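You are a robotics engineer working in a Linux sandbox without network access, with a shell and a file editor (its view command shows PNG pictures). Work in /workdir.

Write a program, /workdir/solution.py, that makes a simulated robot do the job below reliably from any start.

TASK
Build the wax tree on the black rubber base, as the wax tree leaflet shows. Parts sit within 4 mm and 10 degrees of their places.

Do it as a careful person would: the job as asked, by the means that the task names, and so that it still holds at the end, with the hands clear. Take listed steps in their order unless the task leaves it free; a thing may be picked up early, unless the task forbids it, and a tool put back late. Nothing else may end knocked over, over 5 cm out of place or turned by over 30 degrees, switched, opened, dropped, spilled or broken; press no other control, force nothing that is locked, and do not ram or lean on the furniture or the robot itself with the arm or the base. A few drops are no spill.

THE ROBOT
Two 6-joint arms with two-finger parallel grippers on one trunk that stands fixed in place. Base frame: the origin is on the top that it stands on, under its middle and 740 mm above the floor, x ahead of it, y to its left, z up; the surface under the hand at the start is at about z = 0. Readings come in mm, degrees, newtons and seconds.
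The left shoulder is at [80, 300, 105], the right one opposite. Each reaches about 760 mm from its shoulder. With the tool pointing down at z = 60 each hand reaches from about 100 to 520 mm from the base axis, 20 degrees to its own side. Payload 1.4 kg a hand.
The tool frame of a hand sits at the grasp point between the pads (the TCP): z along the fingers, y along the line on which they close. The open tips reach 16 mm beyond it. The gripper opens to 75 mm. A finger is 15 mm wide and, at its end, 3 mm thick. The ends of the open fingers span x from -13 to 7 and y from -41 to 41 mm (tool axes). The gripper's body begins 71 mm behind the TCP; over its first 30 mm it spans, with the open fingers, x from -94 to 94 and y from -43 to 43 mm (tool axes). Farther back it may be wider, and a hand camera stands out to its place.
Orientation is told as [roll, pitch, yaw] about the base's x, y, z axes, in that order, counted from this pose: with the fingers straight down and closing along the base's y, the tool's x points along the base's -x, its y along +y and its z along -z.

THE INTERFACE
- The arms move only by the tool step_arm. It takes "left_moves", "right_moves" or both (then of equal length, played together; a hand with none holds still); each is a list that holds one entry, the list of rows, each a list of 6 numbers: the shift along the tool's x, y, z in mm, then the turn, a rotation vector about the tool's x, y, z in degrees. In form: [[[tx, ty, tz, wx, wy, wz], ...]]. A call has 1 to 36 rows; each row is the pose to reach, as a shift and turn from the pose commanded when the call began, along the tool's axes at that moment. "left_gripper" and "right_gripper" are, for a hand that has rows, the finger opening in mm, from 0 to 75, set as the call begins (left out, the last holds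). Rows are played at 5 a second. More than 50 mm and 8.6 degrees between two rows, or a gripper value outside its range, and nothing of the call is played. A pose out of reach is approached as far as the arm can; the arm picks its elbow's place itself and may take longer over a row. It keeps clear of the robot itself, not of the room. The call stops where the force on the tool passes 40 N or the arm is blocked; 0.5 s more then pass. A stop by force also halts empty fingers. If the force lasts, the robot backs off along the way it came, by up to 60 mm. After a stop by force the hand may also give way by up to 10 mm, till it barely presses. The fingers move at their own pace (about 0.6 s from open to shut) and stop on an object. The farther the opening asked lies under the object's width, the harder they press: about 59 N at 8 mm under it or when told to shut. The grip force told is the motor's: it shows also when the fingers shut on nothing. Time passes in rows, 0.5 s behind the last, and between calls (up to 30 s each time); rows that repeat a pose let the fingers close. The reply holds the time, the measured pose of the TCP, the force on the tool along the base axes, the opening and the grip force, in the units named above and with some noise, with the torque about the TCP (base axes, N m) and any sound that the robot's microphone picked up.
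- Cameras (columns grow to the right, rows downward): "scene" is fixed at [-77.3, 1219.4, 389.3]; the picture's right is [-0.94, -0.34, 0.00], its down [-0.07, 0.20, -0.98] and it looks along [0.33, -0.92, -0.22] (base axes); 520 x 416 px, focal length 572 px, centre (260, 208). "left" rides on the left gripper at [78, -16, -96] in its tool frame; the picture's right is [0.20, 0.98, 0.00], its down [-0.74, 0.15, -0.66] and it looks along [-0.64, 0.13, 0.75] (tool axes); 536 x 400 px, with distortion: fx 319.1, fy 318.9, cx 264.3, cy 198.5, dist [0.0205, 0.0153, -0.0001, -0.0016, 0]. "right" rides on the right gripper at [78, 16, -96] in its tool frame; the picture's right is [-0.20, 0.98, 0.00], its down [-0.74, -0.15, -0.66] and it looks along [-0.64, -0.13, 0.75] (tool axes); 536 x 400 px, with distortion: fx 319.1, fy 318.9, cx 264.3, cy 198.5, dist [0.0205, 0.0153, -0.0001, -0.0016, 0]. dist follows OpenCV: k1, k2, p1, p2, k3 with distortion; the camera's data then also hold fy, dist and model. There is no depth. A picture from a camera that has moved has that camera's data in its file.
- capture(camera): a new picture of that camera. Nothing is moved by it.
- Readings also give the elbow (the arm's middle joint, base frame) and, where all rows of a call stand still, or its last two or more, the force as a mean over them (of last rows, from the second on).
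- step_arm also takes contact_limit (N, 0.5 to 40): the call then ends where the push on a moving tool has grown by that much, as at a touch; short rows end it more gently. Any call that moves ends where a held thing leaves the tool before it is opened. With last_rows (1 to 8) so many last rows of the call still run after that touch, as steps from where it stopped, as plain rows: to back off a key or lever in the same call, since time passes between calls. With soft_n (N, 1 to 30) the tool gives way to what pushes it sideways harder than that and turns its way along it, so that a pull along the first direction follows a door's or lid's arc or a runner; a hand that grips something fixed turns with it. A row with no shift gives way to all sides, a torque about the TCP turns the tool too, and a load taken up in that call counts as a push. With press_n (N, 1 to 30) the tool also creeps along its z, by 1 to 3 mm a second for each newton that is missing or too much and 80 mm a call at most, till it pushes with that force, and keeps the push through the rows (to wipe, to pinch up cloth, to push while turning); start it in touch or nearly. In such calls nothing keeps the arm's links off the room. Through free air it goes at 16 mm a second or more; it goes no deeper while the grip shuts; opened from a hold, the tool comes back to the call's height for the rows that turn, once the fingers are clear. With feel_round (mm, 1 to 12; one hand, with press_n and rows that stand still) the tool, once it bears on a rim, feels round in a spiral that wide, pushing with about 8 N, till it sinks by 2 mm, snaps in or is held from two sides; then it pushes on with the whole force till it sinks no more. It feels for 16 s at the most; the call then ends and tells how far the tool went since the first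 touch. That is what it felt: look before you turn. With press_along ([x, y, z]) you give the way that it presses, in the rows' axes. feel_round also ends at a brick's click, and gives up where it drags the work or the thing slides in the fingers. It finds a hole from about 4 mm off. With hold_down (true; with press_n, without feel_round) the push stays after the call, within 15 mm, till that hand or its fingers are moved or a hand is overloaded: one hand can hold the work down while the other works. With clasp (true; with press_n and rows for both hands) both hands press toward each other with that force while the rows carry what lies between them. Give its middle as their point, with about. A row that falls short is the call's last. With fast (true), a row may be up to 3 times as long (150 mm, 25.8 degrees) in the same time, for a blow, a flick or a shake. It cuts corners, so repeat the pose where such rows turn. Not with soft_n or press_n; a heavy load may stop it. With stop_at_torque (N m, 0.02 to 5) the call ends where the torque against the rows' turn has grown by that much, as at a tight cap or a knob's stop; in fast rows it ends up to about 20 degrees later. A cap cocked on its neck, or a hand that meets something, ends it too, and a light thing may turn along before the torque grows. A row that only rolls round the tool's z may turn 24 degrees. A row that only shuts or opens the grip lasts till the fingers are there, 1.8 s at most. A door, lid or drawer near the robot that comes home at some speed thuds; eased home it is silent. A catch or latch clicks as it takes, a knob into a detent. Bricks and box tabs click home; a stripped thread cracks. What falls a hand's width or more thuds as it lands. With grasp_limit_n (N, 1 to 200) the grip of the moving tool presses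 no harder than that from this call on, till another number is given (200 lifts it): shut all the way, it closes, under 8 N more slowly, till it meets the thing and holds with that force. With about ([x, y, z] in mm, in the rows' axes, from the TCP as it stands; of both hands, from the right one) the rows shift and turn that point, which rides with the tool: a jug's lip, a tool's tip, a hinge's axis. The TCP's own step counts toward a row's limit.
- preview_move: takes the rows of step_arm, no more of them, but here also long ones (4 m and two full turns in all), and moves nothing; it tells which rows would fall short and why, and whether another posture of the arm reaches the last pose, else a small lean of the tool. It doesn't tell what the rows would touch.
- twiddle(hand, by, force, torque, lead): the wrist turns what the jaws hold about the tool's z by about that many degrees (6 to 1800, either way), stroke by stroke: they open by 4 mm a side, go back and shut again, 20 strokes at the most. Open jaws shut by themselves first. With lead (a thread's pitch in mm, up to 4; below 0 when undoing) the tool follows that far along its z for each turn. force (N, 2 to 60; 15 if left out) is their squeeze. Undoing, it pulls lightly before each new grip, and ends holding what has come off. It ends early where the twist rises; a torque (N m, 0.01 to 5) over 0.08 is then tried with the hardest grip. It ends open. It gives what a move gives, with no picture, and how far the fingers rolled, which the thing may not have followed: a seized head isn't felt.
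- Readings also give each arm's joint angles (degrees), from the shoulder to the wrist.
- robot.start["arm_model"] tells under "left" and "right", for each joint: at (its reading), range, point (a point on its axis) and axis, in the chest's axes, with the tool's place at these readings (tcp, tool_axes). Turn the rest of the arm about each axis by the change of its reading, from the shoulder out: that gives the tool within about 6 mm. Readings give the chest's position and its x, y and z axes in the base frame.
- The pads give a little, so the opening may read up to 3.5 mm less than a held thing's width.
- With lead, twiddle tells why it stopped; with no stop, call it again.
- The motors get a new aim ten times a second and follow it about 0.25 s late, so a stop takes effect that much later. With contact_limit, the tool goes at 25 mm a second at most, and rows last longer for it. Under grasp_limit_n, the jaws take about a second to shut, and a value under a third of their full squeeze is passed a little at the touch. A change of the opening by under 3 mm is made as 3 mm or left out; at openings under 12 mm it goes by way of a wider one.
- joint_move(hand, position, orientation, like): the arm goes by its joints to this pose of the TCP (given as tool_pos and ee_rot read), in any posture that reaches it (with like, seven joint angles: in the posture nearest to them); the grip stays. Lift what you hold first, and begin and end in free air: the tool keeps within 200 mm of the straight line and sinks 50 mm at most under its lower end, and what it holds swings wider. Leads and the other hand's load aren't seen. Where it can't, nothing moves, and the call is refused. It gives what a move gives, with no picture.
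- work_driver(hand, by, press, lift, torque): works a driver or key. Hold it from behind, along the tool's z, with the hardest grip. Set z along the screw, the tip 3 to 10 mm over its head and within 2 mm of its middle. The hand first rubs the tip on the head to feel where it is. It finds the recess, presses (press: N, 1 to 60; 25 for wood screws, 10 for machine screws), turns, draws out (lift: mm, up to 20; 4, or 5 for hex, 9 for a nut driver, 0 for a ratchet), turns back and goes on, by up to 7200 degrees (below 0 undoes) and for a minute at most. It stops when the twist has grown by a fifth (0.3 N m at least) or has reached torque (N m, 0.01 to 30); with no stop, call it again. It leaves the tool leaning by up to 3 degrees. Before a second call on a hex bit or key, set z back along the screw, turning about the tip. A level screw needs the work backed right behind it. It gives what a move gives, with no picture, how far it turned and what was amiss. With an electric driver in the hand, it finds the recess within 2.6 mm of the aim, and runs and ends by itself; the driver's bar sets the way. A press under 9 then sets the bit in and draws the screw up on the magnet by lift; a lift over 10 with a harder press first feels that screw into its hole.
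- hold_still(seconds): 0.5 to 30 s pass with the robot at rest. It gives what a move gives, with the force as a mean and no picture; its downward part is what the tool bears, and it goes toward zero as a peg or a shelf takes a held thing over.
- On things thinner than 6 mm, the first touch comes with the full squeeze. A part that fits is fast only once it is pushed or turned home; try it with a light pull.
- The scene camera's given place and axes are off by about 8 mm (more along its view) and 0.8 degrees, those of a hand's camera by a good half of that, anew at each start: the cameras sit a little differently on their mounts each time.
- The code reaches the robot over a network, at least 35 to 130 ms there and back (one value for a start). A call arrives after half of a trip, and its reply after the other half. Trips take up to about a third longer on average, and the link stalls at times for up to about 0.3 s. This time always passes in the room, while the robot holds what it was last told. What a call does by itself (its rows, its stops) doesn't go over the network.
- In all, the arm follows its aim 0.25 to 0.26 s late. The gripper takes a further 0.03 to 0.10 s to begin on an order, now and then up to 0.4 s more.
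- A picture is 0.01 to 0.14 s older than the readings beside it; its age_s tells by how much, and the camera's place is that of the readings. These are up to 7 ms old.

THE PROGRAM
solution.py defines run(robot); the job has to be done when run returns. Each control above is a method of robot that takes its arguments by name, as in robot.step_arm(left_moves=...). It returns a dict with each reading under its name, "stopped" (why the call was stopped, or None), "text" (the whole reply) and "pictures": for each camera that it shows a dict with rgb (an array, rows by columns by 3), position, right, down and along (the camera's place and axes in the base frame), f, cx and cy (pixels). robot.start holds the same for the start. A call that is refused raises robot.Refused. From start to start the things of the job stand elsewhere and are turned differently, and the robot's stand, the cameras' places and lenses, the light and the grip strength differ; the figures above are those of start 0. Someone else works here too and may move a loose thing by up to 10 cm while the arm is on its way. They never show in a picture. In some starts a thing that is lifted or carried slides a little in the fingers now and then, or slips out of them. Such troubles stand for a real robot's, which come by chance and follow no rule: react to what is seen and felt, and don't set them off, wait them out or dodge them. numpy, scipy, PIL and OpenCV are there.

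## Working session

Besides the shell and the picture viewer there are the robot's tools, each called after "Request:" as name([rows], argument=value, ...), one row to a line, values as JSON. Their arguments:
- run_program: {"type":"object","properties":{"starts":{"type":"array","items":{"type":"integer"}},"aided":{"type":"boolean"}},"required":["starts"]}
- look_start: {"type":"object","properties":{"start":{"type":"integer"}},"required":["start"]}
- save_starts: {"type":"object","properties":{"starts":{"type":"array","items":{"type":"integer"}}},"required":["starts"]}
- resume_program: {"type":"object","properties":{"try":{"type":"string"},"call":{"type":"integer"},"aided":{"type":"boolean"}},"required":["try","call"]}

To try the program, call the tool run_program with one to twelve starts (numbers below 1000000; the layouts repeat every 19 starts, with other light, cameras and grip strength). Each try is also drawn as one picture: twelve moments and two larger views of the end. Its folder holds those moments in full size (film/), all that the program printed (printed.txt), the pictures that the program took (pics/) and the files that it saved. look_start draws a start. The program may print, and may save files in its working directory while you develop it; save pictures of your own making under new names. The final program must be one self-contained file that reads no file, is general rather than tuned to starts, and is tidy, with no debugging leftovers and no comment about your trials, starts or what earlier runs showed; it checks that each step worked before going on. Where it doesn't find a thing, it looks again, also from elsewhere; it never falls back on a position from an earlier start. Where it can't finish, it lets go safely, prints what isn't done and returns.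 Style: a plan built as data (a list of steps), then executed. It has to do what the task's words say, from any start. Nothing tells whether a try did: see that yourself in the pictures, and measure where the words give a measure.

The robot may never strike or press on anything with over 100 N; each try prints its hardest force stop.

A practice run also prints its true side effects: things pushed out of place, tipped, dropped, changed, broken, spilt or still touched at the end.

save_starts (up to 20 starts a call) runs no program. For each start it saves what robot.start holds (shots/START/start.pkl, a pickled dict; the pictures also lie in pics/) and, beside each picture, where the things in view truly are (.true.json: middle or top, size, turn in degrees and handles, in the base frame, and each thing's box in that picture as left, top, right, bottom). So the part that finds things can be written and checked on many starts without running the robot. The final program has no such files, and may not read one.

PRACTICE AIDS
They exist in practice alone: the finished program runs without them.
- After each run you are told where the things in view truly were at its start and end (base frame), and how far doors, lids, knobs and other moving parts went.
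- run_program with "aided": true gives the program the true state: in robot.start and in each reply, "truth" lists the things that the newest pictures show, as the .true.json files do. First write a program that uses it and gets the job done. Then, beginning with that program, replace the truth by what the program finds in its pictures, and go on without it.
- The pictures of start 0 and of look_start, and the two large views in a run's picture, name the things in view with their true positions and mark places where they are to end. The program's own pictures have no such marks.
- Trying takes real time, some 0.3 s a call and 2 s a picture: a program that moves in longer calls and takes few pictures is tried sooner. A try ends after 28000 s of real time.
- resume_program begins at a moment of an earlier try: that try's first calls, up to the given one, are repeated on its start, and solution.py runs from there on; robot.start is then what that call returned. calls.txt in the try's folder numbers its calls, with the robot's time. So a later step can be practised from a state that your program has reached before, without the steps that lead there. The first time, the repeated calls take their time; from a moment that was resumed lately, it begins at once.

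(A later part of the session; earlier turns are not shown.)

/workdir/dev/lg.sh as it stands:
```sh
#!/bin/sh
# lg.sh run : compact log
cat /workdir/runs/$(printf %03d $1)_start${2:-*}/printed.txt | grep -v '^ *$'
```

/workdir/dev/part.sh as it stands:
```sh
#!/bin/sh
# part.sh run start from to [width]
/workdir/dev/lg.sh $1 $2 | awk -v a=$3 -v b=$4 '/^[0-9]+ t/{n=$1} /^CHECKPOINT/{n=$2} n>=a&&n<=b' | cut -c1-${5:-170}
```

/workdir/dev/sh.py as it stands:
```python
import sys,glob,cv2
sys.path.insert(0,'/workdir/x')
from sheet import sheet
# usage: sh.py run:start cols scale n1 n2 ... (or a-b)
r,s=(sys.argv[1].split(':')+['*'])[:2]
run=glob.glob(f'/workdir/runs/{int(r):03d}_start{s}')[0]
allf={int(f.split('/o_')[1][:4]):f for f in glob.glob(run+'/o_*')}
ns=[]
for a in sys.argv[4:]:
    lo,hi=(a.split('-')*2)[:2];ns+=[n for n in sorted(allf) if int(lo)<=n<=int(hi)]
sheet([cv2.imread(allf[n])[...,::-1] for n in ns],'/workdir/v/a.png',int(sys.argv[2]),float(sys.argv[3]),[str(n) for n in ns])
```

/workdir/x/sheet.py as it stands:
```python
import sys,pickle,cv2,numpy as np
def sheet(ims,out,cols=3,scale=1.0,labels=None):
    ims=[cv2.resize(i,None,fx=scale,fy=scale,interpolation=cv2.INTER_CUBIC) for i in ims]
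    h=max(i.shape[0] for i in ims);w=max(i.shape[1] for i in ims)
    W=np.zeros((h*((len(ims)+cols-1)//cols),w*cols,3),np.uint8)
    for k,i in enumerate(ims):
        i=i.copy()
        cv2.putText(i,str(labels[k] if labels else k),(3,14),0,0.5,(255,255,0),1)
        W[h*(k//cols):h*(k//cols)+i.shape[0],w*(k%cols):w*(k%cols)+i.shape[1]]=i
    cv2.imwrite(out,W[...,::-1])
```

```bash
cd /workdir && cat src/i_skills.py
```

```text
# ---------------------------------------------------------------- picking and putting

Transfer = namedtuple('Transfer', 'cost arm thing grasp width seat', defaults=[None] * 5)
NO_TRANSFER = Transfer(np.inf)
Offset = namedtuple('Offset', 'beside height tilt twist')


def cheapest(transfers):
    return min(transfers, key=lambda transfer: transfer.cost, default=NO_TRANSFER)


def erect(kind, place):
    """The place from which a part is drawn up: a slanted stem would jam in its hole."""
    if not kind.foot or fallen(place):
        return place
    pivot = kind.depth / 2 * Z
    return shift(carry(place, pivot)) @ turn(heading(place[:3, 0]) * Z) @ shift(-pivot)


def gripping(place, grasps):
    """The tool's poses for grasps on a part at a place. However a fallen part has rolled, the fingers close on the level."""
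    poses = place @ grasps
    back = -heel(poses)[..., None] * unit(np.cross(Y, poses[..., 2, :3])) * fallen(place)
    return poses @ shift(PINCH) @ turn(back) @ shift(-PINCH)


class Seat(namedtuple('Seat', 'parent pose play datum tenant', defaults=[180, None, None])):
    """Where a part belongs: a pose on another thing or on the table, and the twist that it may have there.
    With a datum, the pose counts as if the parent were in line with that thing. A tenant has to be moved out first."""

    @property
    def fineness(self):
        """The twist to aim for."""
        return 0.2 + self.play / 5

    def place(self):
        below = self.parent.place() if self.parent else np.eye(4)
        twist = Seat(None, below).offset(self.datum).twist if self.datum else 0
        return below @ turn(twist * Z) @ self.pose

    def turns(self, thing):
        """The seats in which a thing looks as it does in this one; if it sits there already, the nearest alone."""
        seats = [self._replace(pose=self.pose @ turn(yaw * Z)) for yaw in range(0, 360, thing.kind.period or 20)]
        if self.parent and thing.parent is self.parent:
            return [min(seats, key=lambda seat: norm(seat.pose - thing.pose))]
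        return seats

    def offset(self, thing):
        pose = inv(self.place()) @ thing.place()
        return Offset(norm(pose[:2, 3]), pose[2, 3], lean(pose), wrap(heading(pose[:3, 0]), thing.kind.period or 1))

    def midway(self, thing):
        """The place between a thing in this seat and where it should be."""
        return thing.place() @ motion(six_of(inv(thing.place()) @ self.turns(thing)[0].place()) / 2)

    def distance(self, thing):
        return norm(np.multiply(self.offset(thing), [1, 1, 0.1, 0.1]))

    def has_home(self, thing):
        """Whether a thing is all the way in, however it is twisted."""
        beside, height, tilt, _ = self.offset(thing)
        return max(beside, abs(height)) < 2.5 and tilt < 18

    def skews(self, thing):
        return abs(self.offset(thing).twist) > self.play

    def holds(self, thing):
        """Whether a thing sits within the 4 mm and 10 degrees that are asked for."""
        beside, height, tilt, twist = self.offset(thing)
        return np.hypot(beside, height) < 4 and max(tilt, abs(twist)) < 10


class Fitter(Pilot):
    """Takes parts and sets them into their seats."""

    AWKWARD = 90  # a transfer that costs more may be better made by way of the table
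    WIDE, NARROW = 24, 12  # how much wider than a part the fingers open
    PLOUGH, TIPS = 8, 15.3  # their opening when they push a part, and how far they reach beyond the tool's centre
    SQUEEZE, TOUCH = 30, 4  # N
    TOPPLE = 35  # a pattern that heels by this angle falls on its face
    GROPING = {'contact_limit': 25}  # for moves down among the boards
    CREEP = [0.2, 0.05, 0.2, 0.4, 1, 0.4]  # how a part may shift between the pads as it is pulled or pushed

    def hold_costs(self, arm, poses, opening, balls):
        """How awkward it is to work in each pose; infinite where it can't be done.
        Till a part is held, the joints keep some leeway in reserve, as no grasp turns out quite as planned."""
        joints = arm.solve(poses)
        costs, left = np.full(poses.shape[:-2], np.inf), leeway(joints)
        can = left > (0.7 if arm.held else 4)
        if can.any():
            clear, corners = self.clearance(arm, joints[can], opening, balls, False), self.corners(arm, joints[can], opening, False)
            berths = np.minimum(5 - hand_wire(opening)[:, 2] / 3, 12)  # the tips are guided more finely than the rest
            scrape = (self.ground.height(corners, berths) - corners[..., 2]).max(1)
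            body, elbow, left = carry(poses[can], HAND.points)[..., 2], joints[can][:, 2], left[can]
            wants = [7 - left, 9 - clear, 4.5 - clear, scrape, scrape - 5, 40 - body.min(1), 25 - self.room(corners), 80 - elbow]
            cost = (30 / left + [1, 1 / 3, 10, 1 / 3, 4, 1 / 60, 1 / 15, 1 / 150] @ np.maximum(wants, 0) ** 2
                    + 3 * (norm(poses[can][:, :3, 3] - arm.stand[:3, 3], axis=1) / 400) ** 4)
            costs[can] = np.where((clear > 1) & (body > HEADROOM).all(1), cost, np.inf)
        return costs

    def gape(self, thing, width):
        return width + (self.NARROW if thing.parent or fallen(thing.pose) else self.WIDE)

    @staticmethod
    def grips(kind, place):
        """For each way to grip a part at a place: the width, the tool's poses, and how awkward each of them is.
        With the camera tilted far up, the part hides its own lower end."""
        for grip in kind.grips:
            headings = grip.headings or heading(place[2]) + np.arange(0, 360, 180 if fallen(place) else 10)
            yaws, tilts = grid(headings, range(-120, 121) if fallen(place) else range(-60, 76, 5)).T
            costs = grip.cost + np.minimum(((tilts - 22) / 14) ** 2, 25) + 2 * np.clip(-15 - tilts, 0, 25)
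            yield grip.width, place @ grasp_pose(grip.height, yaws, tilts), costs

    @staticmethod
    def grabs(kind, place):
        """Like `grips`, for taking a fallen part from above at any angle, which is good enough to shift it."""
        points, choices = carry(place, kind.shape.wire(2)), grid((0, 180), (-40, -30, -15, 0, 15, 30, 40))
        for slant, aside in grid(range(-75, 91, 15), (-5, 0, 5)):
            frame = shift(carry(place, kind.grips[0].height * Z)) @ turn((heading(place[:3, 2]) + slant) * Z) @ shift(aside * X)
            along, across, _ = carry(inv(frame), points).T
            low, high = np.percentile(across[np.abs(along) < 6], [0, 100])
            poses = frame @ shift((low + high) / 2 * Y) @ grasp_pose(0, *choices.T)
            yield high - low, poses, abs(slant) / 8 + 2 * abs(aside) + (choices[:, 1] / 20) ** 2

    def transfers(self, thing, place, seats, grips=None):
        """For each seat the easiest way to get a thing into it from a place with one grasp; the tips keep off the ground."""
        best, balls, ground = [NO_TRANSFER] * len(seats), self.obstacles([thing]), carry(place, thing.kind.shape.points)[:, 2].min()
        stages = np.array([[place], [erect(thing.kind, place)]])
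        for arm, (width, poses, costs) in itertools.product(self.arms, grips or self.grips(thing.kind, place)):
            gape, roll, poses = self.gape(thing, width), np.abs(heel(poses)), gripping(place, inv(place) @ poses)
            tips = carry(poses, grid((-7, 7), (-gape / 2, gape / 2), [self.TIPS]))[..., 2].min(1)
            rise = np.maximum(np.clip(poses[:, 2] @ np.r_[PINCH, 1] - 6, ground + 1, ground + 3.5) - tips, 0)
            grasps = inv(place) @ shift(np.outer(rise, Z)) @ poses
            costs = (np.where(roll < 25, costs + rise + (roll / 5) ** 2, np.inf)
                     + self.hold_costs(arm, stages @ grasps, gape, balls).max(0))
            for tried in thing.tries if norm((place - thing.place())[:3, 3]) < 3 else ():
                alike = np.einsum('nij,ij->nj', grasps[:, :3, 1:3], tried[:3, 1:3]) ** 8
                costs += alike[:, 0] * (8 * alike[:, 1] + 30 * fallen(place))
            can = np.isfinite(costs)
            if can.any():
                best = [cheapest([rival, self.delivery(arm, thing, grasps[can], costs[can], width, seat)])
                        for rival, seat in zip(best, seats)]
        return best

    def delivery(self, arm, thing, grasps, costs, width, seat):
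        """The best of some grasps for working at a seat."""
        turns, balls = seat.turns(thing), self.obstacles([thing, seat.tenant] + self.borne(thing))
        poses = np.array([turned.place() for turned in turns])[:, None] @ grasps
        costs = costs + self.hold_costs(arm, poses, width + self.NARROW, balls) + 40 * bool(seat.tenant)
        way, grasp = np.unravel_index(costs.argmin(), costs.shape)
        return Transfer(costs.min(), arm, thing, grasps[grasp], width, turns[way])

    def space(self, points, balls):
        """How much free table there is round each point."""
        from_balls = (cdist(points, balls[:, :3]) - balls[:, 3]).min(1)
        return np.min([self.ground.margin(points), self.ground.end - points[:, 1],
                       self.room(points[:, None]) - 40, from_balls], axis=0)

    def rests(self, thing, pose):
        """Seats on free spots of the table that have a thing as in a pose, but at all headings.
        A pattern is best taken up from its face, so one whose faces are upright is heeled over till it topples."""
        balls, shape = self.obstacles([thing] + self.borne(thing)), thing.kind.shape
        if thing.kind.foot and abs(heel(pose)) < self.TOPPLE:
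            pose = turn((self.TOPPLE - heel(pose)) * unit(np.cross(pose[:3, 1], Z))) @ pose
        pose = shift(-np.r_[carry(pose, shape.middle)[:2], carry(pose, shape.points)[:, 2].min()]) @ pose
        points, seats = Ground.POINTS, []
        space = self.space(points, balls) - shape.radius
        merits = np.minimum(space, 60) - np.abs(points[:, 0] - 320) / 8 - norm(points - thing.middle(), axis=1) / 20
        for _ in range(6):
            if space.max() > 8:
                spot = points[space > 8][merits[space > 8].argmax()]
                seats += [Seat(None, shift(spot) @ turn(yaw * Z) @ pose) for yaw in range(0, 360, 30)]
                space[norm(points - spot, axis=1) < 100] = 0
        return seats

    def relay(self, thing, seats):
        """The transfer to the place on the table from which a thing is best brought to one of its seats."""
        kind, place = thing.kind, thing.place()

        def sequel(pose):
            if kind.foot:
                pose = shift([*pose[:2, 3], 3]) @ turn((heading(pose[:3, 2]) + 90) * Z) @ tipped(*ON_FACE)
            return min(cheapest(self.transfers(thing, pose, seats)).cost, 300) + 100 * bool(kind.foot and not fallen(place))

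        firsts = self.transfers(thing, place, self.rests(thing, place), fallen(place) and self.grabs(kind, place))
        return cheapest(first._replace(cost=first.cost + sequel(first.seat.pose)) for first in firsts if first.cost < np.inf)

    def servo(self, arm, look, goal, point, tolerance, patience=30):
        """Nudges an arm till `look()` shows it in the posture `goal()`. The tolerance widens as the tries go by."""
        least = np.inf
        for tries in range(patience):
            look()
            rates = arm.strictness(point, tolerance)
            error = norm(rates @ (goal() - arm.joints))
            least = min(least, error)
            if least > 3 + 40 / (1 + tries) and tries > 3:
                break
            if error < 1.3 + 1.5 * tries / patience or not arm.mend(goal(), rates):
                return
        raise Astray(f'the {arm.side} hand does not come to rest at its goal')

    def confirm(self, arms, *things):
        """Looks with some arms, makes sure that their pictures do not speak against some things, and gives all that they show."""
        judged, seen = [], []
        for arm in arms:
            verdicts = self.look(arm, steady=seen)
            judged += verdicts
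            seen += filter(verdicts.get, verdicts)
        for thing in things:
            if thing not in seen and (thing in judged or thing not in self.things):
                raise Trouble(f'the {thing.name} is not where it should be')
        return seen

    def eye(self, arms, target, *things):
        """Like `confirm`, but the target, or some of the stack that it belongs to, has to be seen."""
        if not any(seen.stack()[-1] is target.stack()[-1] for seen in self.confirm(arms, target, *things)):
            self.judge(target.stack()[-1], False, arms[0].camera.place()[:3, 3])
            raise Trouble(f'the {target.name} is not in sight')

    def shake(self, thing):
        """Allows for what a touch may have done to a thing and to all below it."""
        for each in thing.stack():
            each.loosen(self.jolt(each) * (0.05 if each.parent else 0.005))

    def approach(self, arm, thing, grasp, width):
        """Brings the open fingers down round a thing. A fallen one may be out of sight behind a board."""
        def goal(height):
            return raised(arm.solve(gripping(thing.place(), grasp)), height)

        thing.tries.append(grasp)
        self.travel(arm, goal(65), self.gape(thing, width))
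        self.confirm([arm], thing)
        arm.glide(goal(32), pace=0.6)
        look, options = (self.confirm, self.GROPING) if fallen(thing.place()) else (self.eye, {})
        look([arm], thing)
        arm.glide(goal(3), pace=0.6, **options)

    def seize(self, arm, thing, grasp, width):
        """Shuts the fingers on the thing between them; on the tree it does so gently. A fallen thing is tried even
        if something keeps the hand from the very spot, and it may swing round between the pads."""
        askew = fallen(thing.place())
        with suppress(Astray if askew else ()):
            self.servo(arm, lambda: self.confirm([arm], thing), lambda: arm.solve(gripping(thing.place(), grasp)), PINCH,
                       [0.4, 0.4, 1.5, 0.8, 0.8, 2] if thing.parent else [0.9, 0.9, 1.5, 2, 2, 3], 6 if askew else 30)
        arm.grip(0, grasp_limit_n=self.TOUCH if thing.parent else self.SQUEEZE)
        self.shake(thing)
        if not (2 if askew else width - 4) < arm.opening < width + 4:
            arm.grip(self.gape(thing, width))
            if askew:
                self.judge(thing, False, arm.camera.place()[:3, 3])
            raise Trouble(f'the fingers did not close on the {thing.name}')
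        thing.attach(arm.tool)
        arm.held, arm.deliveries = thing, 0
        thing.loosen(self.slide(thing, [1.5, 1.5, 1, 10, 5, 10] if askew else [0.4, 1.2, 0.4, 2, 1.5, 3]))
        self.confirm([arm], thing)

    def stem_is_free(self, arm):
        """Whether the lower end of the held pattern shows."""
        picture, colour = self.capture(arm), arm.held.kind.colour
        end = picture.paint([Solid(colour, Shape([stem(5)]), arm.held.seen_from(arm.camera)[0])])
        return cv2.mean(picture.likeness[colour], end)[0] > 0.2

    def pick(self, arm, thing, grasp, width):
        """Takes a thing up. A pattern that brings its board along is put back."""
        home, plugged = Seat(thing.parent, thing.pose), thing.kind.foot and not fallen(thing.pose)
        self.approach(arm, thing, grasp, width)
        self.seize(arm, thing, grasp, width)
        if home.parent:
            arm.grip(0, grasp_limit_n=self.SQUEEZE)
        if plugged and slanted(thing.place()):
            arm.glide(raised(arm.solve(erect(thing.kind, thing.place()) @ inv(thing.pose)), 1), pace=0.4, straight=True)
        below = arm.joints
        arm.lift(55)
        thing.loosen(self.slide(thing, self.CREEP))
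        self.confirm([arm], thing)
        if plugged and arm.opening > 2 and not self.stem_is_free(arm):
            arm.glide(below, pace=0.3, straight=True)
            self.release(arm, home)
            raise Trouble(f'the {thing.name} sticks in its hole')

    def move(self, arm, thing, grasp, width, seat):
        self.pick(arm, thing, grasp, width)
        self.deliver(arm, [seat])

    def strokes(self, thing):
        """The ways to push a thing toward free table with the fingertips, as (cost, arm, first pose, last pose)."""
        balls, points = self.obstacles([thing]), carry(thing.pose, thing.kind.shape.wire(2))
        centre = carry(thing.pose, thing.kind.grips[0].height * Z) * (1 - Z)
        angles = grid(range(-40, 41, 10), (-20, 0, 20), range(0, 360, 20))
        hands = turn(angles * Z) @ turn(angles * (1 - Z)) @ FINGERS_DOWN @ shift(-self.TIPS * Z)
        tips = carry(hands, grid((-7, 7), (-7, 7), [self.TIPS]))[..., 2].min(1)
        hands = shift(np.outer(max(points[:, 2].min(), 0) + 0.5 - tips, Z)) @ hands
        for frame in shift(centre) @ turn(np.outer(range(0, 360, 15), Z)):
            along, across, _ = carry(inv(frame), points).T
            spots = carry(frame, np.outer([along[np.abs(across) < 8].min() - 10, 20, 40, 60], X))
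            space = self.space(spots[1:], balls)
            for arm in self.arms if space[-1] > 8 else ():
                poses = shift(spots)[:, None] @ hands
                costs = self.hold_costs(arm, poses, self.PLOUGH, balls).max(0) + tips ** 2 / 2
                best = costs.argmin()
                yield costs[best] + (np.maximum(8 - space, 0) ** 2).sum() - min(space[-1], 40), arm, poses[0, best], poses[-1, best]

    def sweep(self, thing):
        """Pushes a thing out of a tight spot, where it has to be found anew. Tells whether there was a way."""
        cost, arm, *poses = min(self.strokes(thing), key=lambda stroke: stroke[0], default=(np.inf, None))
        if cost > 2 * self.AWKWARD:
            return False
        self.travel(arm, raised(arm.solve(poses[0]), 50), self.PLOUGH)
        for pose in poses:
            self.look(arm)
            arm.glide(arm.solve(pose), pace=0.3, straight=True, **self.GROPING)
        arm.lift(55)
        if thing in self.things:
            self.forget(thing)
        return True

    def straighten(self, arm, thing, grasp, width, seat):
        """Turns a part in its seat till it is in line, unless a close look shows that it is."""
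        self.approach(arm, thing, inv(thing.place()) @ seat.midway(thing) @ grasp if thing.kind.foot else grasp, width)
        self.confirm([arm], thing)
        if seat.skews(thing):
            (self.square if thing.kind.foot else self.turn_back)(arm, thing, grasp, width, seat)
        self.leave([arm], thing)

    def square(self, arm, thing, grasp, width, seat):
        """Lets the pads bring a pattern into line without gripping it."""
        self.servo(arm, lambda: self.look(arm), lambda: arm.solve(seat.place() @ grasp), PINCH, [0.6, 0.6, 1.5, 1.5, 1.5, 1.5])
        for opening in width + 4, width, width + 4, self.gape(thing, width):
            arm.grip(opening, grasp_limit_n=self.TOUCH)
        thing.pose = seat.pose
        thing.loosen(2 * self.jolt(thing))

    def turn_back(self, arm, thing, grasp, width, seat):
        self.seize(arm, thing, grasp, width)
        place = shift(Z / 2) @ seat.place()
        with suppress(Trouble):
            self.servo(arm, lambda: self.look(arm), lambda: arm.solve(place @ inv(thing.pose)), thing.pose[:3, 3],
                       [0.5, 0.5, 1, 0.6, 0.6, seat.fineness])
        self.release(arm, seat)

    def deliver(self, arm, seats):
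        """Brings the held thing to the easiest of some seats. If this grasp is no good for that, it goes on the table."""
        thing = arm.held

        def best(choices):
            return cheapest(self.delivery(arm, thing, inv(thing.pose)[None], 0, arm.opening, seat) for seat in choices)

        arm.deliveries += 1 + len(thing.misses)
        transfer = best(seats if arm.deliveries < 4 else [])
        for pose in [np.eye(4)] * (not thing.kind.foot) + [thing.place(), FINGERS_DOWN @ thing.pose]:
            if transfer.cost > self.AWKWARD and arm.deliveries > 1:
                transfer = cheapest([transfer, best(self.rests(thing, pose))])
        if transfer.cost == np.inf:
            raise Trouble(f'the {thing.name} sits badly in the hand')
        if transfer.seat.parent:
            self.put(arm, transfer.seat)
        else:
            self.lay(arm, transfer.seat)

    def release(self, arm, seat):
        """Lets go in two stages, so that the part sinks into its seat between the pads."""
        thing = arm.held
        for opening in arm.opening + np.array([3.3, self.NARROW]):
            arm.grip(opening)
        arm.held = None
        thing.attach(seat.parent)
        thing.pose = shift((seat.pose - thing.pose)[2, 3] * Z) @ thing.pose
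        thing.loosen(variance([0.3, 0.3, 2, 3, 3, 3] if seat.parent else [1.5, 1.5, 1.5, 3, 3, 3]))

    def leave(self, arms, thing):
        """Takes the first arm's open hand off a part on the tree, and sees how the part sits."""
        self.shake(thing.parent)
        self.confirm(arms)
        arms[0].lift(50)
        self.shake(thing)
        for below in thing.stack()[1:-1]:
            below.come_to_rest()
        self.eye(arms, thing.parent, thing)

    def lose(self, arm, seats):
        """Gives up the thing that has left a hand. If it was over a seat, it is looked for there first."""
        thing, arm.held = arm.held, None
        for seat in sorted(seats, key=lambda seat: seat.distance(thing))[:1]:
            if seat.offset(thing).beside < 5:
                thing.attach(seat.parent)
                thing.pose, thing.misses = seat.pose, [Z]
                return
        self.forget(thing)

    def lay(self, arm, seat):
        """Lays the held thing down on the table, and draws the fingers out lengthwise, in case it leans on one.
        A pattern that has toppled has to be found anew."""
        thing = arm.held
        self.travel(arm, raised(arm.solve(seat.pose @ inv(thing.pose)), 45))
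        self.look(arm)
        arm.glide(raised(arm.solve(seat.pose @ inv(thing.pose)), 2), pace=0.4, straight=True)
        thing.tries.clear()
        self.release(arm, seat)
        if thing.kind.foot and abs(heel(seat.pose)) < 2 * self.TOPPLE:
            self.forget(thing)
        arm.glide(raised(arm.solve(arm.tool.place() @ shift(-25 * Z)), 1), pace=0.4, straight=True)
        arm.lift(35)
        self.look(arm)

    def put(self, arm, seat):
        """Lines the held part up over its seat, lowers it well into it, and lets go. The tree is loose and bears no push."""
        thing, depth = arm.held, arm.held.kind.depth

        def tip():
            return thing.pose[:3, 3]

        def entry():
            return arm.solve(seat.place() @ shift((depth - 1) * Z) @ inv(thing.pose))

        def gap():
            """How far over the rim the part is lined up; the longer the arm's lever, the more its nudges stray."""
            return max(arm.rates(tip())[2, 1] ** 2 / 12, 3)

        def hover(extra=0):
            return entry() + SHOULDER * (1 + gap() + extra) / arm.rates(tip())[2, 1]

        def height():
            return seat.offset(thing).height

        def look():
            self.eye(eyes, seat.parent, thing)

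        def feel():
            thing.loosen(self.slide(thing, self.CREEP))
            self.shake(seat.parent)
            look()

        def enter():
            self.servo(arm, look, hover, tip(), [0.25, 0.25, gap() / 2, 1.3, 1.3, seat.fineness])
            above, level = arm.joints, seat.place()
            for _ in range(3):
                arm.sink(tip(), height() - depth + 4.2)
                feel()
                beside = seat.offset(thing).beside
                tipping = lean(inv(level) @ seat.place()) * bool(thing.kind.foot)  # a stem on a cup's rim tips the wheel
                if height() < depth - max(1.5 + 2 * tipping, 2.5) and beside < 2.5:
                    return True
                if beside > (0.9 if height() > depth - 1.2 else 2.5) or tipping > 0.9:
                    break
            arm.nudge((above - arm.joints) * SHOULDER)
            feel()
            return False

        self.travel(arm, raised(entry(), 45))
        self.confirm([arm], thing, seat.parent)
        eyes = [arm] + self.watch(arm, carry(seat.place(), (depth + 5) * Z), entry())
        look()
        arm.glide(hover(gap()), pace=0.6, straight=True)
        if not any(enter() for _ in range(4)):
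            raise Trouble(f'the {thing.name} does not find its seat')
        for force in [] if thing.kind.foot else [0, 2, 6]:
            if height() < 3.5:
                break
            way = arm.rates(tip())[:3, 1]
            if not force and (height() - 2) * norm(way[:2]) < -way[2]:
                arm.sink(tip(), height() - 2)
            else:
                arm.press(raised(arm.joints, 1 - height()), tip(), force)
            feel()
        self.release(arm, seat)
        self.leave(eyes, thing)
```

```bash
cd /workdir && cat src/j_plan.py
```

```text
# ---------------------------------------------------------------- the job

Step = namedtuple('Step', 'title part count level seats play')
Step.__doc__ = """Sets some parts of one kind. The seats are poses on the part of the trunk at that level, where the base is
at 0. A part that is twisted by more than the play gets straightened."""

CUPS = [spoke @ shift([0, CUP_CIRCLE, 3.4]) for spoke in SPOKES]
PLAN = [
    Step('set the sprue button into the base', 'button', 1, 0, [shift(8.1 * Z)], 60),
    Step('set the first wheel on the button', 'wheel', 1, 1, [shift(30 * Z) @ turn(yaw * Z) for yaw in range(0, 72, 6)], 8),
    Step('set the rings into the first wheel', 'ring', 5, 2, CUPS, 6),
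    Step('set the second wheel on the first', 'wheel', 1, 2, [shift(46 * Z)], 4),
    Step('set the crescents into the second wheel', 'crescent', 5, 3, CUPS, 6),
    Step('set the third wheel on the second', 'wheel', 1, 3, [shift(46 * Z)], 4),
    Step('set the drops into the third wheel', 'drop', 5, 4, CUPS, 6),
    Step('set the star on top', 'star', 1, 4, [shift(46 * Z) @ spoke for spoke in SPOKES], 7),
]


class Builder(Fitter):
    """Works through a plan, and sets right what goes wrong on the way."""

    SPARE_TRIES, TOUCH_UPS, SWEEPS, DEAD_ENDS = 25, 2, 4, 3

    def __init__(self, robot, plan):
        super().__init__(robot)
        self.plan, self.reopened = plan, set()
        self.touch_ups, self.detours, self.sweeps, self.dead_ends = Counter(), Counter(), Counter(), Counter()

    def trunk(self):
        """The base and the parts that are stacked on its axis, from below."""
        bases = sorted(self.loose('base'), key=lambda base: (len(self.borne(base)), len(base.sights)))[-1:]
        parts = [thing for base in bases for thing in self.borne(base) if not thing.kind.foot]
        return bases + sorted(parts, key=lambda thing: len(thing.stack()))

    def seats(self, step):
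        """A step's seats. All along the trunk they are in line with the first wheel."""
        trunk = self.trunk()
        return [Seat(parent, pose, step.play, trunk[2] if step.count == 1 and step.level > 2 else None)
                for parent in trunk[step.level:][:1] for pose in step.seats]

    def cover(self, step):
        """The parts of the trunk that lie over a step's parts."""
        return self.trunk()[step.level + 1 + (step.count == 1):]

    def sitting(self, step):
        """The parts that a step has set so far, with their seats."""
        seats = self.seats(step)
        return {thing: min(seats, key=lambda seat: seat.distance(thing))
                for thing in self.things if seats and thing.parent is seats[0].parent and thing.name == step.part}

    def free(self, step):
        taken = self.sitting(step).values()
        return [seat for seat in self.seats(step) if len(taken) < step.count and not any(seat.pose is each.pose for each in taken)]

    def holds(self, step):
        return sum(seat.holds(thing) for thing, seat in self.sitting(step).items()) == step.count

    def askew(self, step):
        """The parts of a step that are worth setting right, with their seats. One that is out of bounds gets twice the tries,
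        and is worth taking a single part off the tree again."""
        cover = self.cover(step)
        if cover and (self.borne(cover[0]) or step.title in self.reopened or self.holds(step)):
            return {}

        def need(thing, seat):
            return seat.skews(thing) if seat.has_home(thing) and seat.holds(thing) else 2

        return {thing: seat for thing, seat in self.sitting(step).items()
                if self.touch_ups[thing] < self.TOUCH_UPS * need(thing, seat)}

    def supply(self, step):
        """The parts off the tree that may serve in a step. A wheel that bears patterns belongs to their tier."""
        patterns = [each.part for each in self.plan if each.level == step.level + 1]
        things = [thing for thing in self.things if thing.name == step.part and thing.proven and not thing.stack()[1:]]
        return ([thing for thing in things if any(each.name in patterns for each in self.borne(thing))]
                or [thing for thing in things if not self.borne(thing)])

    def missing(self, steps):
        """What has yet to be found for some steps."""
        wanted = Counter(['base'] + [step.part for step in steps for _ in range(step.count)])
        return wanted - Counter(thing.name for thing in self.things if thing.proven and (thing.parent or not thing.misses))

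    def outlook(self, step, seat):
        """How awkward the patterns of the later steps will be if this step's part goes into a seat."""
        cost = 0
        for later in self.plan:
            if later.count > 1 and self.loose(later.part):
                parts = sorted(self.loose(later.part), key=lambda thing: thing.pose[0, 3])
                thing, tier = parts[len(parts) // 2], seat.pose @ shift(46 * (later.level - step.level - 1) * Z)
                transfers = self.transfers(thing, thing.pose, [Seat(seat.parent, tier @ pose) for pose in later.seats])
                cost += sum(min(transfer.cost, 60) ** 2 / 30 for transfer in transfers)
        return cost

    def rescue(self, step, thing):
        """The next transfer for a part that is hard to bring. It may go by way of the table, or another may make room for it."""
        sitting, free = self.sitting(step), self.free(step)
        moves = {tenant: cheapest(self.transfers(tenant, tenant.place(), free)) for tenant in sitting}
        seats = free + [seat._replace(tenant=tenant) for tenant, seat in sitting.items() if moves[tenant].cost < self.AWKWARD]
        relay = self.relay(thing, seats)
        relay = relay._replace(cost=relay.cost + self.AWKWARD / 2 * self.detours[thing])
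        best = cheapest(self.transfers(thing, thing.place(), seats) + [relay])
        return moves.get(best.seat and best.seat.tenant, best)

    def choose(self, step):
        """The next transfer: the easiest where there is a choice, and the hardest first where all have to be made.
        If there seem to be too many patterns, those count that were seen the most."""
        things = sorted(self.supply(step), key=lambda thing: -len(thing.sights))[:len(self.free(step)) if step.count > 1 else None]
        best = cheapest(self.rescue(step, thing) for thing in things if thing.kind.foot and fallen(thing.pose))
        if best.cost < np.inf:
            return best
        table = [self.transfers(thing, thing.place(), self.free(step)) for thing in things]
        by_seat, by_thing = ([best for best in map(cheapest, rows) if best.cost < self.AWKWARD] for rows in (zip(*table), table))
        if not by_seat:
            return cheapest(self.rescue(step, thing) for thing in things)
        if step.count > 1:
            return max(by_seat + by_thing, key=lambda transfer: transfer.cost)
        return min(by_seat, key=lambda transfer: transfer.cost + (len(by_seat) > 1 and self.outlook(step, transfer.seat)))

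    def places_for(self, thing, steps):
        return [seat for step in steps if thing in self.supply(step) and not self.cover(step) for seat in self.free(step)]

    def removal(self):
        """The transfer that takes the top of the trunk down to the table."""
        top = self.trunk()[-1]
        return cheapest(self.transfers(top, top.place(), self.rests(top, np.eye(4))))

    def cramped(self, step, thing):
        """Whether a part has fallen into a tight spot, from which it is hard to take."""
        return (fallen(thing.pose) and self.space(thing.middle()[None], self.obstacles([thing]))[0] < 25
                and self.rescue(step, thing).cost > self.AWKWARD)

    def dislodge(self, step, things):
        """Sweeps one of some parts of a step out of its spot. Tells whether it did."""
        swept = self.sweeps[step.title] < self.SWEEPS and any(map(self.sweep, things))
        self.sweeps[step.title] += swept
        return swept

    def bring(self, step):
        """Brings one of a step's parts; what covers its seats has to come off first, and one in a tight spot has to come out."""
        transfer = NO_TRANSFER
        if self.supply(step) and self.cover(step):
            transfer = self.removal()
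        elif self.supply(step) and self.free(step):
            if self.dislodge(step, (thing for thing in self.supply(step) if self.cramped(step, thing))):
                return
            transfer = self.choose(step)
            if transfer.cost > 4 * self.AWKWARD and step.count == 1 and self.dislodge(step, self.supply(step)):
                return
        if transfer.cost == np.inf:
            self.dead_ends[step.title] += 1
            raise Trouble(f'no way is seen to {step.title}')
        self.move(*transfer[1:])
        self.detours[transfer.thing] += not transfer.seat.parent

    def touch_up(self, step):
        """Makes a move to set one of a step's parts right, if that is called for and can be done. Tells whether it did."""
        for thing, seat in self.askew(step).items():
            if self.cover(step):
                self.reopened.add(step.title)
                transfer = self.removal()
                if transfer.cost < self.AWKWARD:
                    self.move(*transfer[1:])
                return True
            home, place, grips = seat.has_home(thing), thing.place(), None
            if home and thing.kind.foot:
                place = seat.midway(thing)
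                grips = [next(self.grips(thing.kind, place))]
            transfer, = self.transfers(thing, place, [seat], grips)
            if transfer.cost < (self.AWKWARD if home and seat.holds(thing) else np.inf):
                self.touch_ups[thing] += 1
                (self.straighten if home else self.move)(*transfer[1:])
                return True
        return False

    def advance(self, steps):
        """Makes the next move that some steps need. Tells whether they need none."""
        due = [step for step in steps if len(self.sitting(step)) < step.count][:1]
        for arm in self.arms:
            if arm.held:
                self.deliver(arm, self.places_for(arm.held, due))
                return False
        for step in steps:
            if step in due:
                self.bring(step)
                return False
            if self.touch_up(step):
                return False
        return True

    def recover(self):
        """Gets the hands clear after a mishap, feels whether they still hold anything, and looks for what is gone."""
        for arm in self.arms:
            if arm.held:
                arm.grip(0)
                arm.held.loosen(self.jolt(arm.held))
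                if arm.opening < 2:
                    self.lose(arm, self.places_for(arm.held, self.plan))
            balls = self.obstacles(self.load(arm))
            if self.clearance(arm, arm.joints[None], arm.opening, balls)[0] < 15 or arm.tool.place()[2, 3] < 70:
                arm.lift(45)
            arm.settle()
            self.look(arm, explore=True)
        self.survey(lambda: not self.missing(self.plan), self.MOST_VIEWS // 5)

    def persist(self, action, tries):
        """Repeats an action till it succeeds, and recovers from its troubles. Tells whether it did."""
        for _ in range(tries):
            try:
                if action():
                    return True
            except (Trouble, self.robot.Refused) as trouble:
                print(f'Trying again: {trouble}.')
                with suppress(Trouble, self.robot.Refused):
                    self.recover()
        return False

    def take_stock(self):
        self.survey(lambda: self.loose('leaflet') and not self.missing(self.plan))
        return not self.missing(self.plan)

    def do(self, steps):
        """Does the last of some steps, and sees to it that the earlier ones still hold."""
        def attempt():
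            hopeful = [step for step in steps if self.dead_ends[step.title] < self.DEAD_ENDS]
            self.survey(lambda: not self.missing(hopeful), self.MOST_VIEWS // (3 if any(map(self.supply, hopeful)) else 1))
            if not self.missing(self.plan):
                self.losses.clear()
            return self.advance(hopeful)

        return self.persist(attempt, steps[-1].count + self.SPARE_TRIES)

    def withdraw(self):
        """Puts down what a hand still holds, and folds the arms."""
        for arm in self.arms:
            if arm.held:
                self.deliver(arm, [])
            self.travel(arm, TUCKED)
        return True

    def build(self):
        """Gives the steps that are not done."""
        for arm in self.arms:
            arm.settle()
            self.look(arm, explore=True)
        self.persist(self.take_stock, 3)
        for count in range(1, len(self.plan) + 1):
            if not self.do(self.plan[:count]):
                break
        self.persist(self.withdraw, 4)
        return [step for step in self.plan if not self.holds(step)]


def run(robot):
    undone = Builder(robot, PLAN).build()
    for step in undone:
        print(f'Not done: {step.title}.')
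    if not undone:
        print('The wax tree stands as the leaflet shows it.')
```

```bash
cd /workdir && sh dev/part.sh 80 173 921 1058 190 | grep -v 'nudge\|error' | head -220
```

```text
921 t1191.6 look l 1.00/43/0 NEW ['drop(90.1,570.1,-7.2 y64 l86.3 e1 m0)']
      glide left [ 68. -16. 105.  82.  -4.  23.] err [ 0.02 -0.26  0.01  0.14 -0.3   0.08] [128. 466. 177.] F [-0.7 -0.7 -0.2]
923 t1195.9 look l ba1.00/27/3 dr0.95/20/9 dr0.85/41/13
CHECKPOINT 923
TREE bu -0/0 | wh -1/0 | ri +2/0 +1/0 -1/1 -0/0 -0/0 | wh +0/0 | cr +0/0 +2/0 -1/0 +2/0 +2/1 | wh +2/0 | dr +0/0 +9/6
choose cost 47  5.7 s
PICK 923 left drop(94.5,565.7,-0.7 y63 l85.1 e2 m0) width 17 tilt 57
      glide left [ 51.   4. 120.  62.  31.  77.] err [-0.09 -0.15 -0.06 -0.03 -0.13  0.02] [121. 555.  80.] F [ 0.3 -0.1  0.1]
925 t1206.5 look l dr0.97/62/7
      glide left [ 51.   6. 126.  55.  30.  78.] err [-0.11 -0.2  -0.1   0.42  0.22  0.15] [118. 551.  51.] F [-0.2 -0.2 -0.2]
927 t1208.4 look l dr1.00/74/1
      glide left [ 51.   9. 129.  48.  30.  78.] err [ 0.05 -0.13  0.44 -0.02 -0.13  0.07] [117. 549.  19.] F [-1.  -0.4 -1.1]
929 t1211.3 look l dr0.99/91/2
931 t1213.0 look l dr1.00/91/2
933 t1214.0 look l dr1.00/89/2
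935 t1215.1 look l dr1.00/90/5
937 t1216.8 look l dr1.00/89/3
939 t1218.5 look l dr1.00/91/3
      grip (0,) 16.0 26.9
941 t1220.2 look l dr*1.00/70/4
      glide left [ 51.   3. 122.  60.  30.  78.] err [-0.06 -0.04 -0.11  0.17 -0.04 -0.21] [119. 552.  73.] F [-0.6 -0.3  0.2]
943 t1222.7 look l dr*1.00/69/1
in hand [-0.71  2.04  1.92  6.46 -1.    4.27]
Trying again: the drop sits badly in the hand.
      grip (0,) 16.0 27.1
946 t1224.5 look l dr*0.99/70/0~5
948 t1225.5 look r ba0.91/58/1 wh0.94/67/1 wh0.98/47/1 wh0.88/43/2 le1.00/56/0 dr0.90/20/0 ri0.82/36/2 ri0.78/27/2 cr1.00/27/1 cr0.95/23/0 dr0.93/14/1 ri1.00/14/1 ri1.00/16/1 cr1.00/18/1 cr0
CHECKPOINT 948
TREE bu -0/0 | wh -1/0 | ri +2/0 +1/0 -1/1 -0/0 -0/0 | wh +0/0 | cr +0/0 +2/0 -1/0 +2/0 +2/1 | wh +1/0 | dr +0/0 +9/6
      glide left [ 70.  -5. 107.  84.   5.  10.] err [ 0.02  0.14  0.06 -0.   -0.09  0.12] [104. 471. 140.] F [ 0.1 -0.4  0.2]
      glide left [ 90.   1. 125.  66. -20. -58.] err [-0.07  0.25  0.06 -0.6  -0.03  0.02] [155. 487.  63.] F [-0.1  1.  -0.6]
951 t1236.1 look l dr*0.99/70/8
      glide left [ 90.   6. 131.  55. -20. -59.] err [-0.13 -0.07  0.17 -0.25  0.12 -0.12] [157. 484.  22.] F [ 0.  -1.1  0.3]
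      grip (np.float64(19.3),) 19.0 0.1
      grip (np.float64(28.0),) 28.1 0.0
      glide left [ 92.   4. 127.  62. -19. -57.] err [ 0.    0.1   0.37 -0.34  0.01  0.15] [147. 488.  44.] F [ 0.3 -0.1  0.2]
      glide left [ 92.   1. 122.  70. -19. -57.] err [-0.14 -0.26  0.46 -0.33 -0.07 -0.19] [147. 488.  78.] F [-0.8 -0.6 -0.2]
957 t1244.1 look l dr1.00/62/3
CHECKPOINT 957
TREE bu -0/0 | wh -1/0 | ri +2/0 +1/0 -1/1 -0/0 -0/0 | wh +0/0 | cr +0/0 +2/0 -1/0 +2/0 +2/1 | wh +1/0 | dr +0/0 +9/6
choose cost 46  5.7 s
PICK 957 left drop(180.7,472.1,0.4 y-116 l84.6 e4 m0) width 17 tilt 57
      glide left [ 91.  -0. 123.  69. -21. -58.] err [-0.05 -0.14  0.3  -0.58  0.08 -0.03] [154. 486.  80.] F [ 0.5 -0.4 -0.5]
959 t1251.2 look l dr1.00/63/5
      glide left [ 90.   2. 129.  61. -19. -60.] err [-0.07 -0.11  0.16 -0.1   0.06 -0.26] [156. 484.  48.] F [ 0.2 -0.5 -0.6]
961 t1253.1 look l dr1.00/72/5
      glide left [ 89.   5. 133.  54. -19. -60.] err [-0.19  0.33 -0.08 -0.15  0.18  0.23] [156. 484.  19.] F [-0.4  0.6 -0.3]
963 t1255.8 look l dr1.00/91/2
965 t1256.9 look l dr1.00/90/2
967 t1258.0 look l dr1.00/90/1
969 t1259.1 look l dr1.00/91/1
971 t1260.2 look l dr1.00/91/2
      grip (0,) 16.0 27.7
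973 t1261.7 look l dr*0.99/69/2
      glide left [ 89.  -1. 125.  67. -19. -60.] err [-0.02 -0.16  0.19 -0.05 -0.05 -0.27] [156. 486.  73.] F [ 0.1 -0.2 -0.8]
975 t1264.2 look l dr*0.97/70/1
in hand [-0.62  2.19  1.9   7.87  1.97  4.4 ]
Trying again: the drop sits badly in the hand.
      grip (0,) 16.0 27.7
978 t1266.1 look l dr*1.00/67/0~5
980 t1267.0 look r ba0.93/57/0 wh0.96/67/1 wh0.98/47/0 wh0.90/43/2 le1.00/56/0 dr0.85/20/1 ri0.88/35/1 ri0.74/26/1 cr1.00/27/1 cr1.00/22/1 dr0.93/14/1 ri0.93/15/1 ri1.00/16/1 cr1.00/18/1 cr0
CHECKPOINT 980
TREE bu -0/0 | wh -1/0 | ri +2/0 +1/0 -1/1 -0/0 -0/0 | wh +0/0 | cr +0/0 +2/0 -1/0 +2/0 +2/1 | wh +1/0 | dr +0/0 +9/6
      glide left [ 89.  -0. 126.  65. -19. -59.] err [-0.14  0.1  -0.18  0.05 -0.04  0.04] [156. 485.  66.] F [0.3 0.4 0.3]
982 t1268.9 look l dr*1.00/67/0
      glide left [ 89.   5. 132.  55. -19. -60.] err [ 0.13 -0.06  0.05 -0.13  0.21 -0.26] [155. 485.  22.] F [-0.8 -0.2 -1.1]
      grip (np.float64(19.3),) 19.0 0.1
      grip (np.float64(28.0),) 28.1 0.0
      glide left [ 91.   3. 127.  61. -18. -58.] err [ 0.11  0.01  0.07  0.01 -0.06  0.16] [146. 489.  46.] F [ 1.   0.8 -1.3]
      glide left [ 91.  -0. 122.  70. -18. -58.] err [-0.26 -0.24  0.29 -0.14 -0.07 -0.19] [146. 489.  80.] F [0.  0.  0.1]
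988 t1277.1 look l dr1.00/60/3
CHECKPOINT 988
TREE bu -0/0 | wh -1/0 | ri +2/0 +1/0 -1/1 -0/0 -0/0 | wh +0/0 | cr +0/0 +2/0 -1/0 +2/0 +2/1 | wh +1/0 | dr +0/0 +9/6
choose cost 45  5.6 s
PICK 988 left drop(179.6,472.8,0.4 y-116 l84.1 e4 m0) width 17 tilt 57
      glide left [ 91.  -0. 123.  69. -20. -59.] err [ 0.13  0.17 -0.07 -0.15  0.18 -0.17] [152. 487.  80.] F [-0.1  1.1  0. ]
990 t1284.2 look l dr1.00/64/3
      glide left [ 90.   2. 129.  61. -19. -60.] err [-0.3   0.13  0.08  0.11 -0.16 -0.19] [156. 484.  48.] F [-0.4  0.5  0.6]
992 t1286.1 look l dr1.00/73/7
      glide left [ 89.   4. 133.  53. -18. -60.] err [-0.1   0.25 -0.17  0.13 -0.13  0.01] [156. 485.  20.] F [ 0.5 -1.3  0.4]
994 t1288.7 look l dr0.99/89/2
996 t1290.4 look l dr1.00/90/2
998 t1292.1 look l dr1.00/91/1
      grip (0,) 16.0 26.6
1000 t1293.6 look l dr*1.00/70/2
      glide left [ 89.  -1. 125.  66. -18. -60.] err [-0.17  0.07  0.05 -0.18 -0.08 -0.22] [156. 487.  72.] F [ 0.  -0.4 -0.1]
1002 t1296.1 look l dr*0.99/70/2
in hand [ 1.99 -0.77  0.78 -3.23 -4.55  0.19]
      glide left [ 19. -32. 110.  39. -22.  20.] err [ 0.    0.03 -0.34 -0.72 -0.36 -0.07] [350. 340. 297.] F [0.4 0.8 0.6]
      glide left [ 19. -17. 110.  39. -22.  20.] err [ 0.42  0.02  0.24  0.46  0.17 -0.14] [383. 355. 212.] F [0.2 1.1 0.1]
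1006 t1307.3 look l wh0.96/70/1 dr0.89/36/4 dr*0.94/65/3 le1.00/18/1
      in seat [ 1.42  6.28 47.64  1.47  0.56  1.09] sd [0.2  0.66 0.2 ] on [369.39 355.16 129.53  -0.1    0.1  -26.1 ]
      glide right [ 48.  33.  62.  35.  58. -35.] err [ 0.03 -0.14 -0.16  0.64 -0.22 -0.19] [312. 170. 217.] F [ 0.  -1.2  0.1]
1008 t1311.1 look l wh0.94/71/1 dr0.92/36/2 dr*0.92/63/2 le1.00/17/1
      in seat [ 1.43  6.32 47.67  1.32  0.52  1.46] sd [0.17 0.6  0.17] on [369.41 355.19 129.53  -0.1    0.1  -26.1 ]
1009 t1311.1 look r wh0.95/82/1 cr1.00/21/2 dr1.00/17/1 0.82/28/93 0.82/28/88 dr*0.82/28/87 cr0.98/61/4 dr0.81/16/1 crMISS
      in seat [ 1.27 10.42 48.02 10.18  0.58 -6.47] sd [0.16 0.24 0.12] on [369.41 355.15 129.53  -0.12   0.08 -26.11]
      glide left [ 18. -27. 133.  13. -18.  11.] err [ 0.22  0.02 -0.32  0.04 -0.24  0.27] [386. 352. 180.] F [-0.5  0.7  0.7]
1011 t1313.7 look l wh0.83/219/1 0.80/95/41 dr0.80/95/4 0.92/105/1006 0.92/105/93 dr0.92/105/27 1.00/36/152 cr1.00/36/5
      in seat [ 2.22 -4.85 16.48  1.15  0.73 -1.11] sd [1.59 2.17 0.88] on [365.07 353.51 129.1    1.58  -2.4  -25.27]
1012 t1313.7 look r wh0.91/78/8 cr0.95/20/1 dr1.00/15/2 0.96/24/46 dr*0.96/24/4 0.91/56/111 cr0.91/56/4 dr0.93/14/4 cr0.62/16/9
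      in seat [-1.9   0.19 18.06  3.96 -1.28  1.33] sd [1.95 0.66 0.52] on [368.93 357.28 129.34  -0.65  -0.11 -26.31]
1014 t1315.7 look l wh0.80/225/2 0.94/90/50 dr0.94/90/5 dr0.91/112/8 cr0.97/37/1
      in seat [ 1.8  -0.98 16.64  1.36 -2.03  1.05] sd [0.81 0.29 0.33] on [369.08 355.97 129.31  -0.04   0.03 -25.67]
1015 t1315.7 look r wh0.96/78/4 1.00/24/66 cr1.00/24/2 dr0.91/22/5 dr*1.00/25/1 cr0.84/50/3
      in seat [ 2.35 -1.03 16.68  1.03 -1.71  1.39] sd [1.46 0.31 0.4 ] on [369.38 355.49 129.44   0.47   0.27 -25.77]
1017 t1317.7 look l wh0.79/235/2 dr0.99/94/20 dr0.94/110/19 cr1.00/53/3
      in seat [ 1.9  -2.01 13.42  1.67 -0.29  1.68] sd [0.8  0.26 0.23] on [369.11 354.3  129.63   0.32   0.02 -25.47]
1018 t1317.7 look r wh0.99/73/1 cr0.96/24/8 dr1.00/21/2 dr*0.96/23/3 cr0.85/55/6 crMISS
      in seat [ 2.13 -1.88 13.49  1.65 -0.43  2.1 ] sd [0.81 0.22 0.21] on [368.96 353.91 129.52   0.34   0.05 -25.56]
1020 t1319.7 look l 0.81/223/39 wh0.81/223/0 dr0.98/95/10 dr0.95/111/5 cr1.00/58/1
      in seat [ 1.21 -1.36 12.7   2.72  0.98  1.83] sd [0.8  0.26 0.23] on [367.45 351.51 129.49   1.41  -0.64 -25.94]
1021 t1319.7 look r wh0.95/77/2 cr1.00/20/11 dr0.94/17/2 dr*0.93/27/3 cr0.83/54/15 crMISS
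      in seat [ 1.42 -1.41 12.66  2.79  0.86  2.12] sd [0.79 0.42 0.21] on [367.2  351.83 129.56   1.35  -0.76 -25.9 ]
1023 t1321.1 look l wh0.84/231/9 dr0.99/94/5 dr0.93/111/4 cr1.00/59/4
      in seat [ 1.27 -1.16 12.55  2.73  1.2   2.11] sd [0.79 0.28 0.19] on [366.32 351.4  129.58   1.75  -1.11 -26.02]
1024 t1321.1 look r wh0.89/77/0 cr0.96/25/7 dr1.00/15/2 dr*0.96/27/2 cr0.85/48/11 crMISS
      in seat [ 1.42 -1.32 12.54  2.77  1.11  2.22] sd [0.78 0.2  0.17] on [366.22 351.34 129.58   1.76  -1.13 -26.06]
1026 t1322.5 look l wh0.86/229/12 dr0.96/95/13 dr0.94/109/7 cr0.97/62/8
      in seat [ 1.13 -1.07 12.45  2.79  1.41  2.17] sd [0.78 0.27 0.17] on [365.85 350.95 129.61   2.09  -1.41 -26.11]
1027 t1322.5 look r wh0.91/78/2 cr0.96/23/6 dr0.79/14/5 dr*0.93/27/2 cr0.88/50/9 crMISS
      in seat [ 1.39 -1.29 12.37  2.99  1.36  2.37] sd [0.77 0.2  0.15] on [365.55 350.89 129.61   2.17  -1.6  -26.18]
1029 t1324.6 look l wh0.86/232/22 0.97/95/59 dr0.97/95/11 dr0.86/110/10 cr1.00/55/4
      in seat [ 1.54 -1.98 13.87  0.04  0.19  2.39] sd [0.77 0.25 0.16] on [365.27 350.67 129.58   2.6   -1.84 -26.17]
1030 t1324.6 look r wh0.89/76/14 cr1.00/20/3 dr1.00/17/8 dr*1.00/25/2 cr0.94/48/9 dr0.80/15/10 crMISS
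      in seat [ 1.78 -2.45 13.68  0.32  0.05  2.32] sd [0.77 0.18 0.15] on [364.95 350.28 129.64   2.68  -2.11 -26.18]
1032 t1326.7 look l wh0.81/231/17 0.96/115/1611 0.96/115/108 dr0.96/115/28 dr0.86/110/9 cr1.00/55/5
      in seat [ 1.3  -1.64 13.38  0.63  0.55  2.21] sd [0.76 0.23 0.15] on [364.94 349.91 129.64   3.    -2.21 -26.24]
1033 t1326.7 look r 0.94/78/28 wh0.94/78/5 0.94/17/33 cr0.94/17/1 dr0.94/18/3 dr*1.00/25/2 cr0.83/39/6 dr0.93/15/10 crMISS
      in seat [ 3.64 -2.27 13.71  0.44  0.21  1.69] sd [1.22 0.23 0.3 ] on [364.58 347.43 129.34   2.74  -2.06 -25.73]
Trying again: the left hand does not come to rest at its goal.
      grip (0,) 16.0 26.8
      glide left [ 18. -32. 130.  15. -20.  10.] err [-0.    0.01  0.11  0.57  0.07 -0.  ] [380. 345. 217.] F [ 0.2  0.2 -0.6]
1037 t1331.1 look l drMISS
1039 t1332.1 look r whMISS cr0.76/25/15 cr0.94/16/4 1.00/49/147 cr1.00/49/11 dr*0.94/20/3 crMISS
      glide left [ 18. -31. 121.  24. -20.  10.] err [-0.09 -0.05  0.06  0.05  0.04 -0.01] [379. 345. 257.] F [-0.3 -0.3  0.4]
      glide left [ 39. -13.  93.  78. -12.  27.] err [ 0.12  0.13  0.04 -0.27 -0.11  0.14] [259. 433. 227.] F [-0.3  0.4 -1. ]
1042 t1338.0 look l drMISS drMISS drMISS cr0.80/51/17 ri0.67/42/17 0.91/24/51 cr0.91/24/4 cr1.00/28/4 whMISS cr0.90/41/10
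      glide left [  8. -25. 106.  65.  22. -29.] err [-0.21 -0.16  0.17 -0.16 -0.14  0.17] [289. 362. 223.] F [-0.8  0.5 -1.4]
1044 t1342.5 look l drMISS drMISS cr0.87/17/4 drMISS whMISS
CHECKPOINT 1044
TREE bu -0/2 | wh +1/1(b0.4 h-1.8) | ri +2/0 +1/0 -1/1 -0/0 -0/0 | wh -1/2 | cr +0/0 +2/3 +0/2 +1/2 +2/1 | wh -2/1??? | dr -2/9 +24/9
      glide left [ 41. -19. 109.  65.  -3.  25.] err [-0.1   0.1   0.08 -0.34  0.38 -0.39] [237. 458. 174.] F [-0.7 -1.4 -1.9]
      glide left [ 74. -12. 126.  67. -29.  92.] err [-0.04 -0.1   0.06  0.01  0.18 -0.33] [160. 484.  77.] F [ 0.7 -0.9 -0.1]
1047 t1349.3 look l ba0.80/51/8 wh0.90/29/5 riMISS drMISS
      glide left [ 74.  -9. 134.  56. -29.  92.] err [ 0.07 -0.32 -0.05  0.92 -0.4   0.03] [161. 478.  36.] F [-0.5  0.2  1.7]
      grip (np.float64(19.3),) 19.0 0.1
      grip (np.float64(28.0),) 28.1 0.0
      glide left [ 77. -10. 129.  65. -29.  96.] err [ 0.02  0.01 -0.22 -0.01  0.03  0.12] [149. 487.  58.] F [-0.1  1.1  0.3]
      glide left [ 77. -11. 122.  73. -29.  97.] err [-0.03 -0.17 -0.02 -0.21 -0.04 -0.21] [149. 488.  94.] F [ 0.7  0.3 -0.5]
1053 t1357.9 look l ba1.00/48/2 wh1.00/22/2 dr1.00/20/4
      glide left [ 53.  -4. 108.  80.   0.   0.] err [ 0.08  0.04  0.12 -0.07 -0.08  0.21] [175. 443. 127.] F [-0.4  0.3  0.3]
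1055 t1363.0 look l ba1.00/31/0 dr1.00/14/5 1.00/23/3 NEW ['drop(98.5,480.2,5.0 y109 l0.1 e1 m0)']
      glide left [27. -4. 95. 80. -4. 24.] err [ 0.07  0.32 -0.08 -0.19 -0.09  0.11] [277. 406. 177.] F [0.4 0.  0.5]
1057 t1367.7 look l wh0.89/40/9 wh0.71/49/3 ba1.00/82/2 drMISS cr0.98/45/7 cr1.00/24/6 0.80/49/92 ri0.80/49/17 cr1.00/27/9 cr0.91/23/13 dr1.00/22/3 0.94/17/78 ri0.94/17/11 1.00/20/99 ri1.00/
      glide left [ 47. -12. 103.  75.  21. -54.] err [-0.1  -0.    0.12 -0.34  0.22  0.11] [211. 488. 175.] F [-0.4  0.6  0.1]
```

```bash
cd /workdir && OMP_NUM_THREADS=1 python dev/sh.py 80:173 3 1 1006 1008 1009 1011 1012 1015
```

```text
(no output)
```

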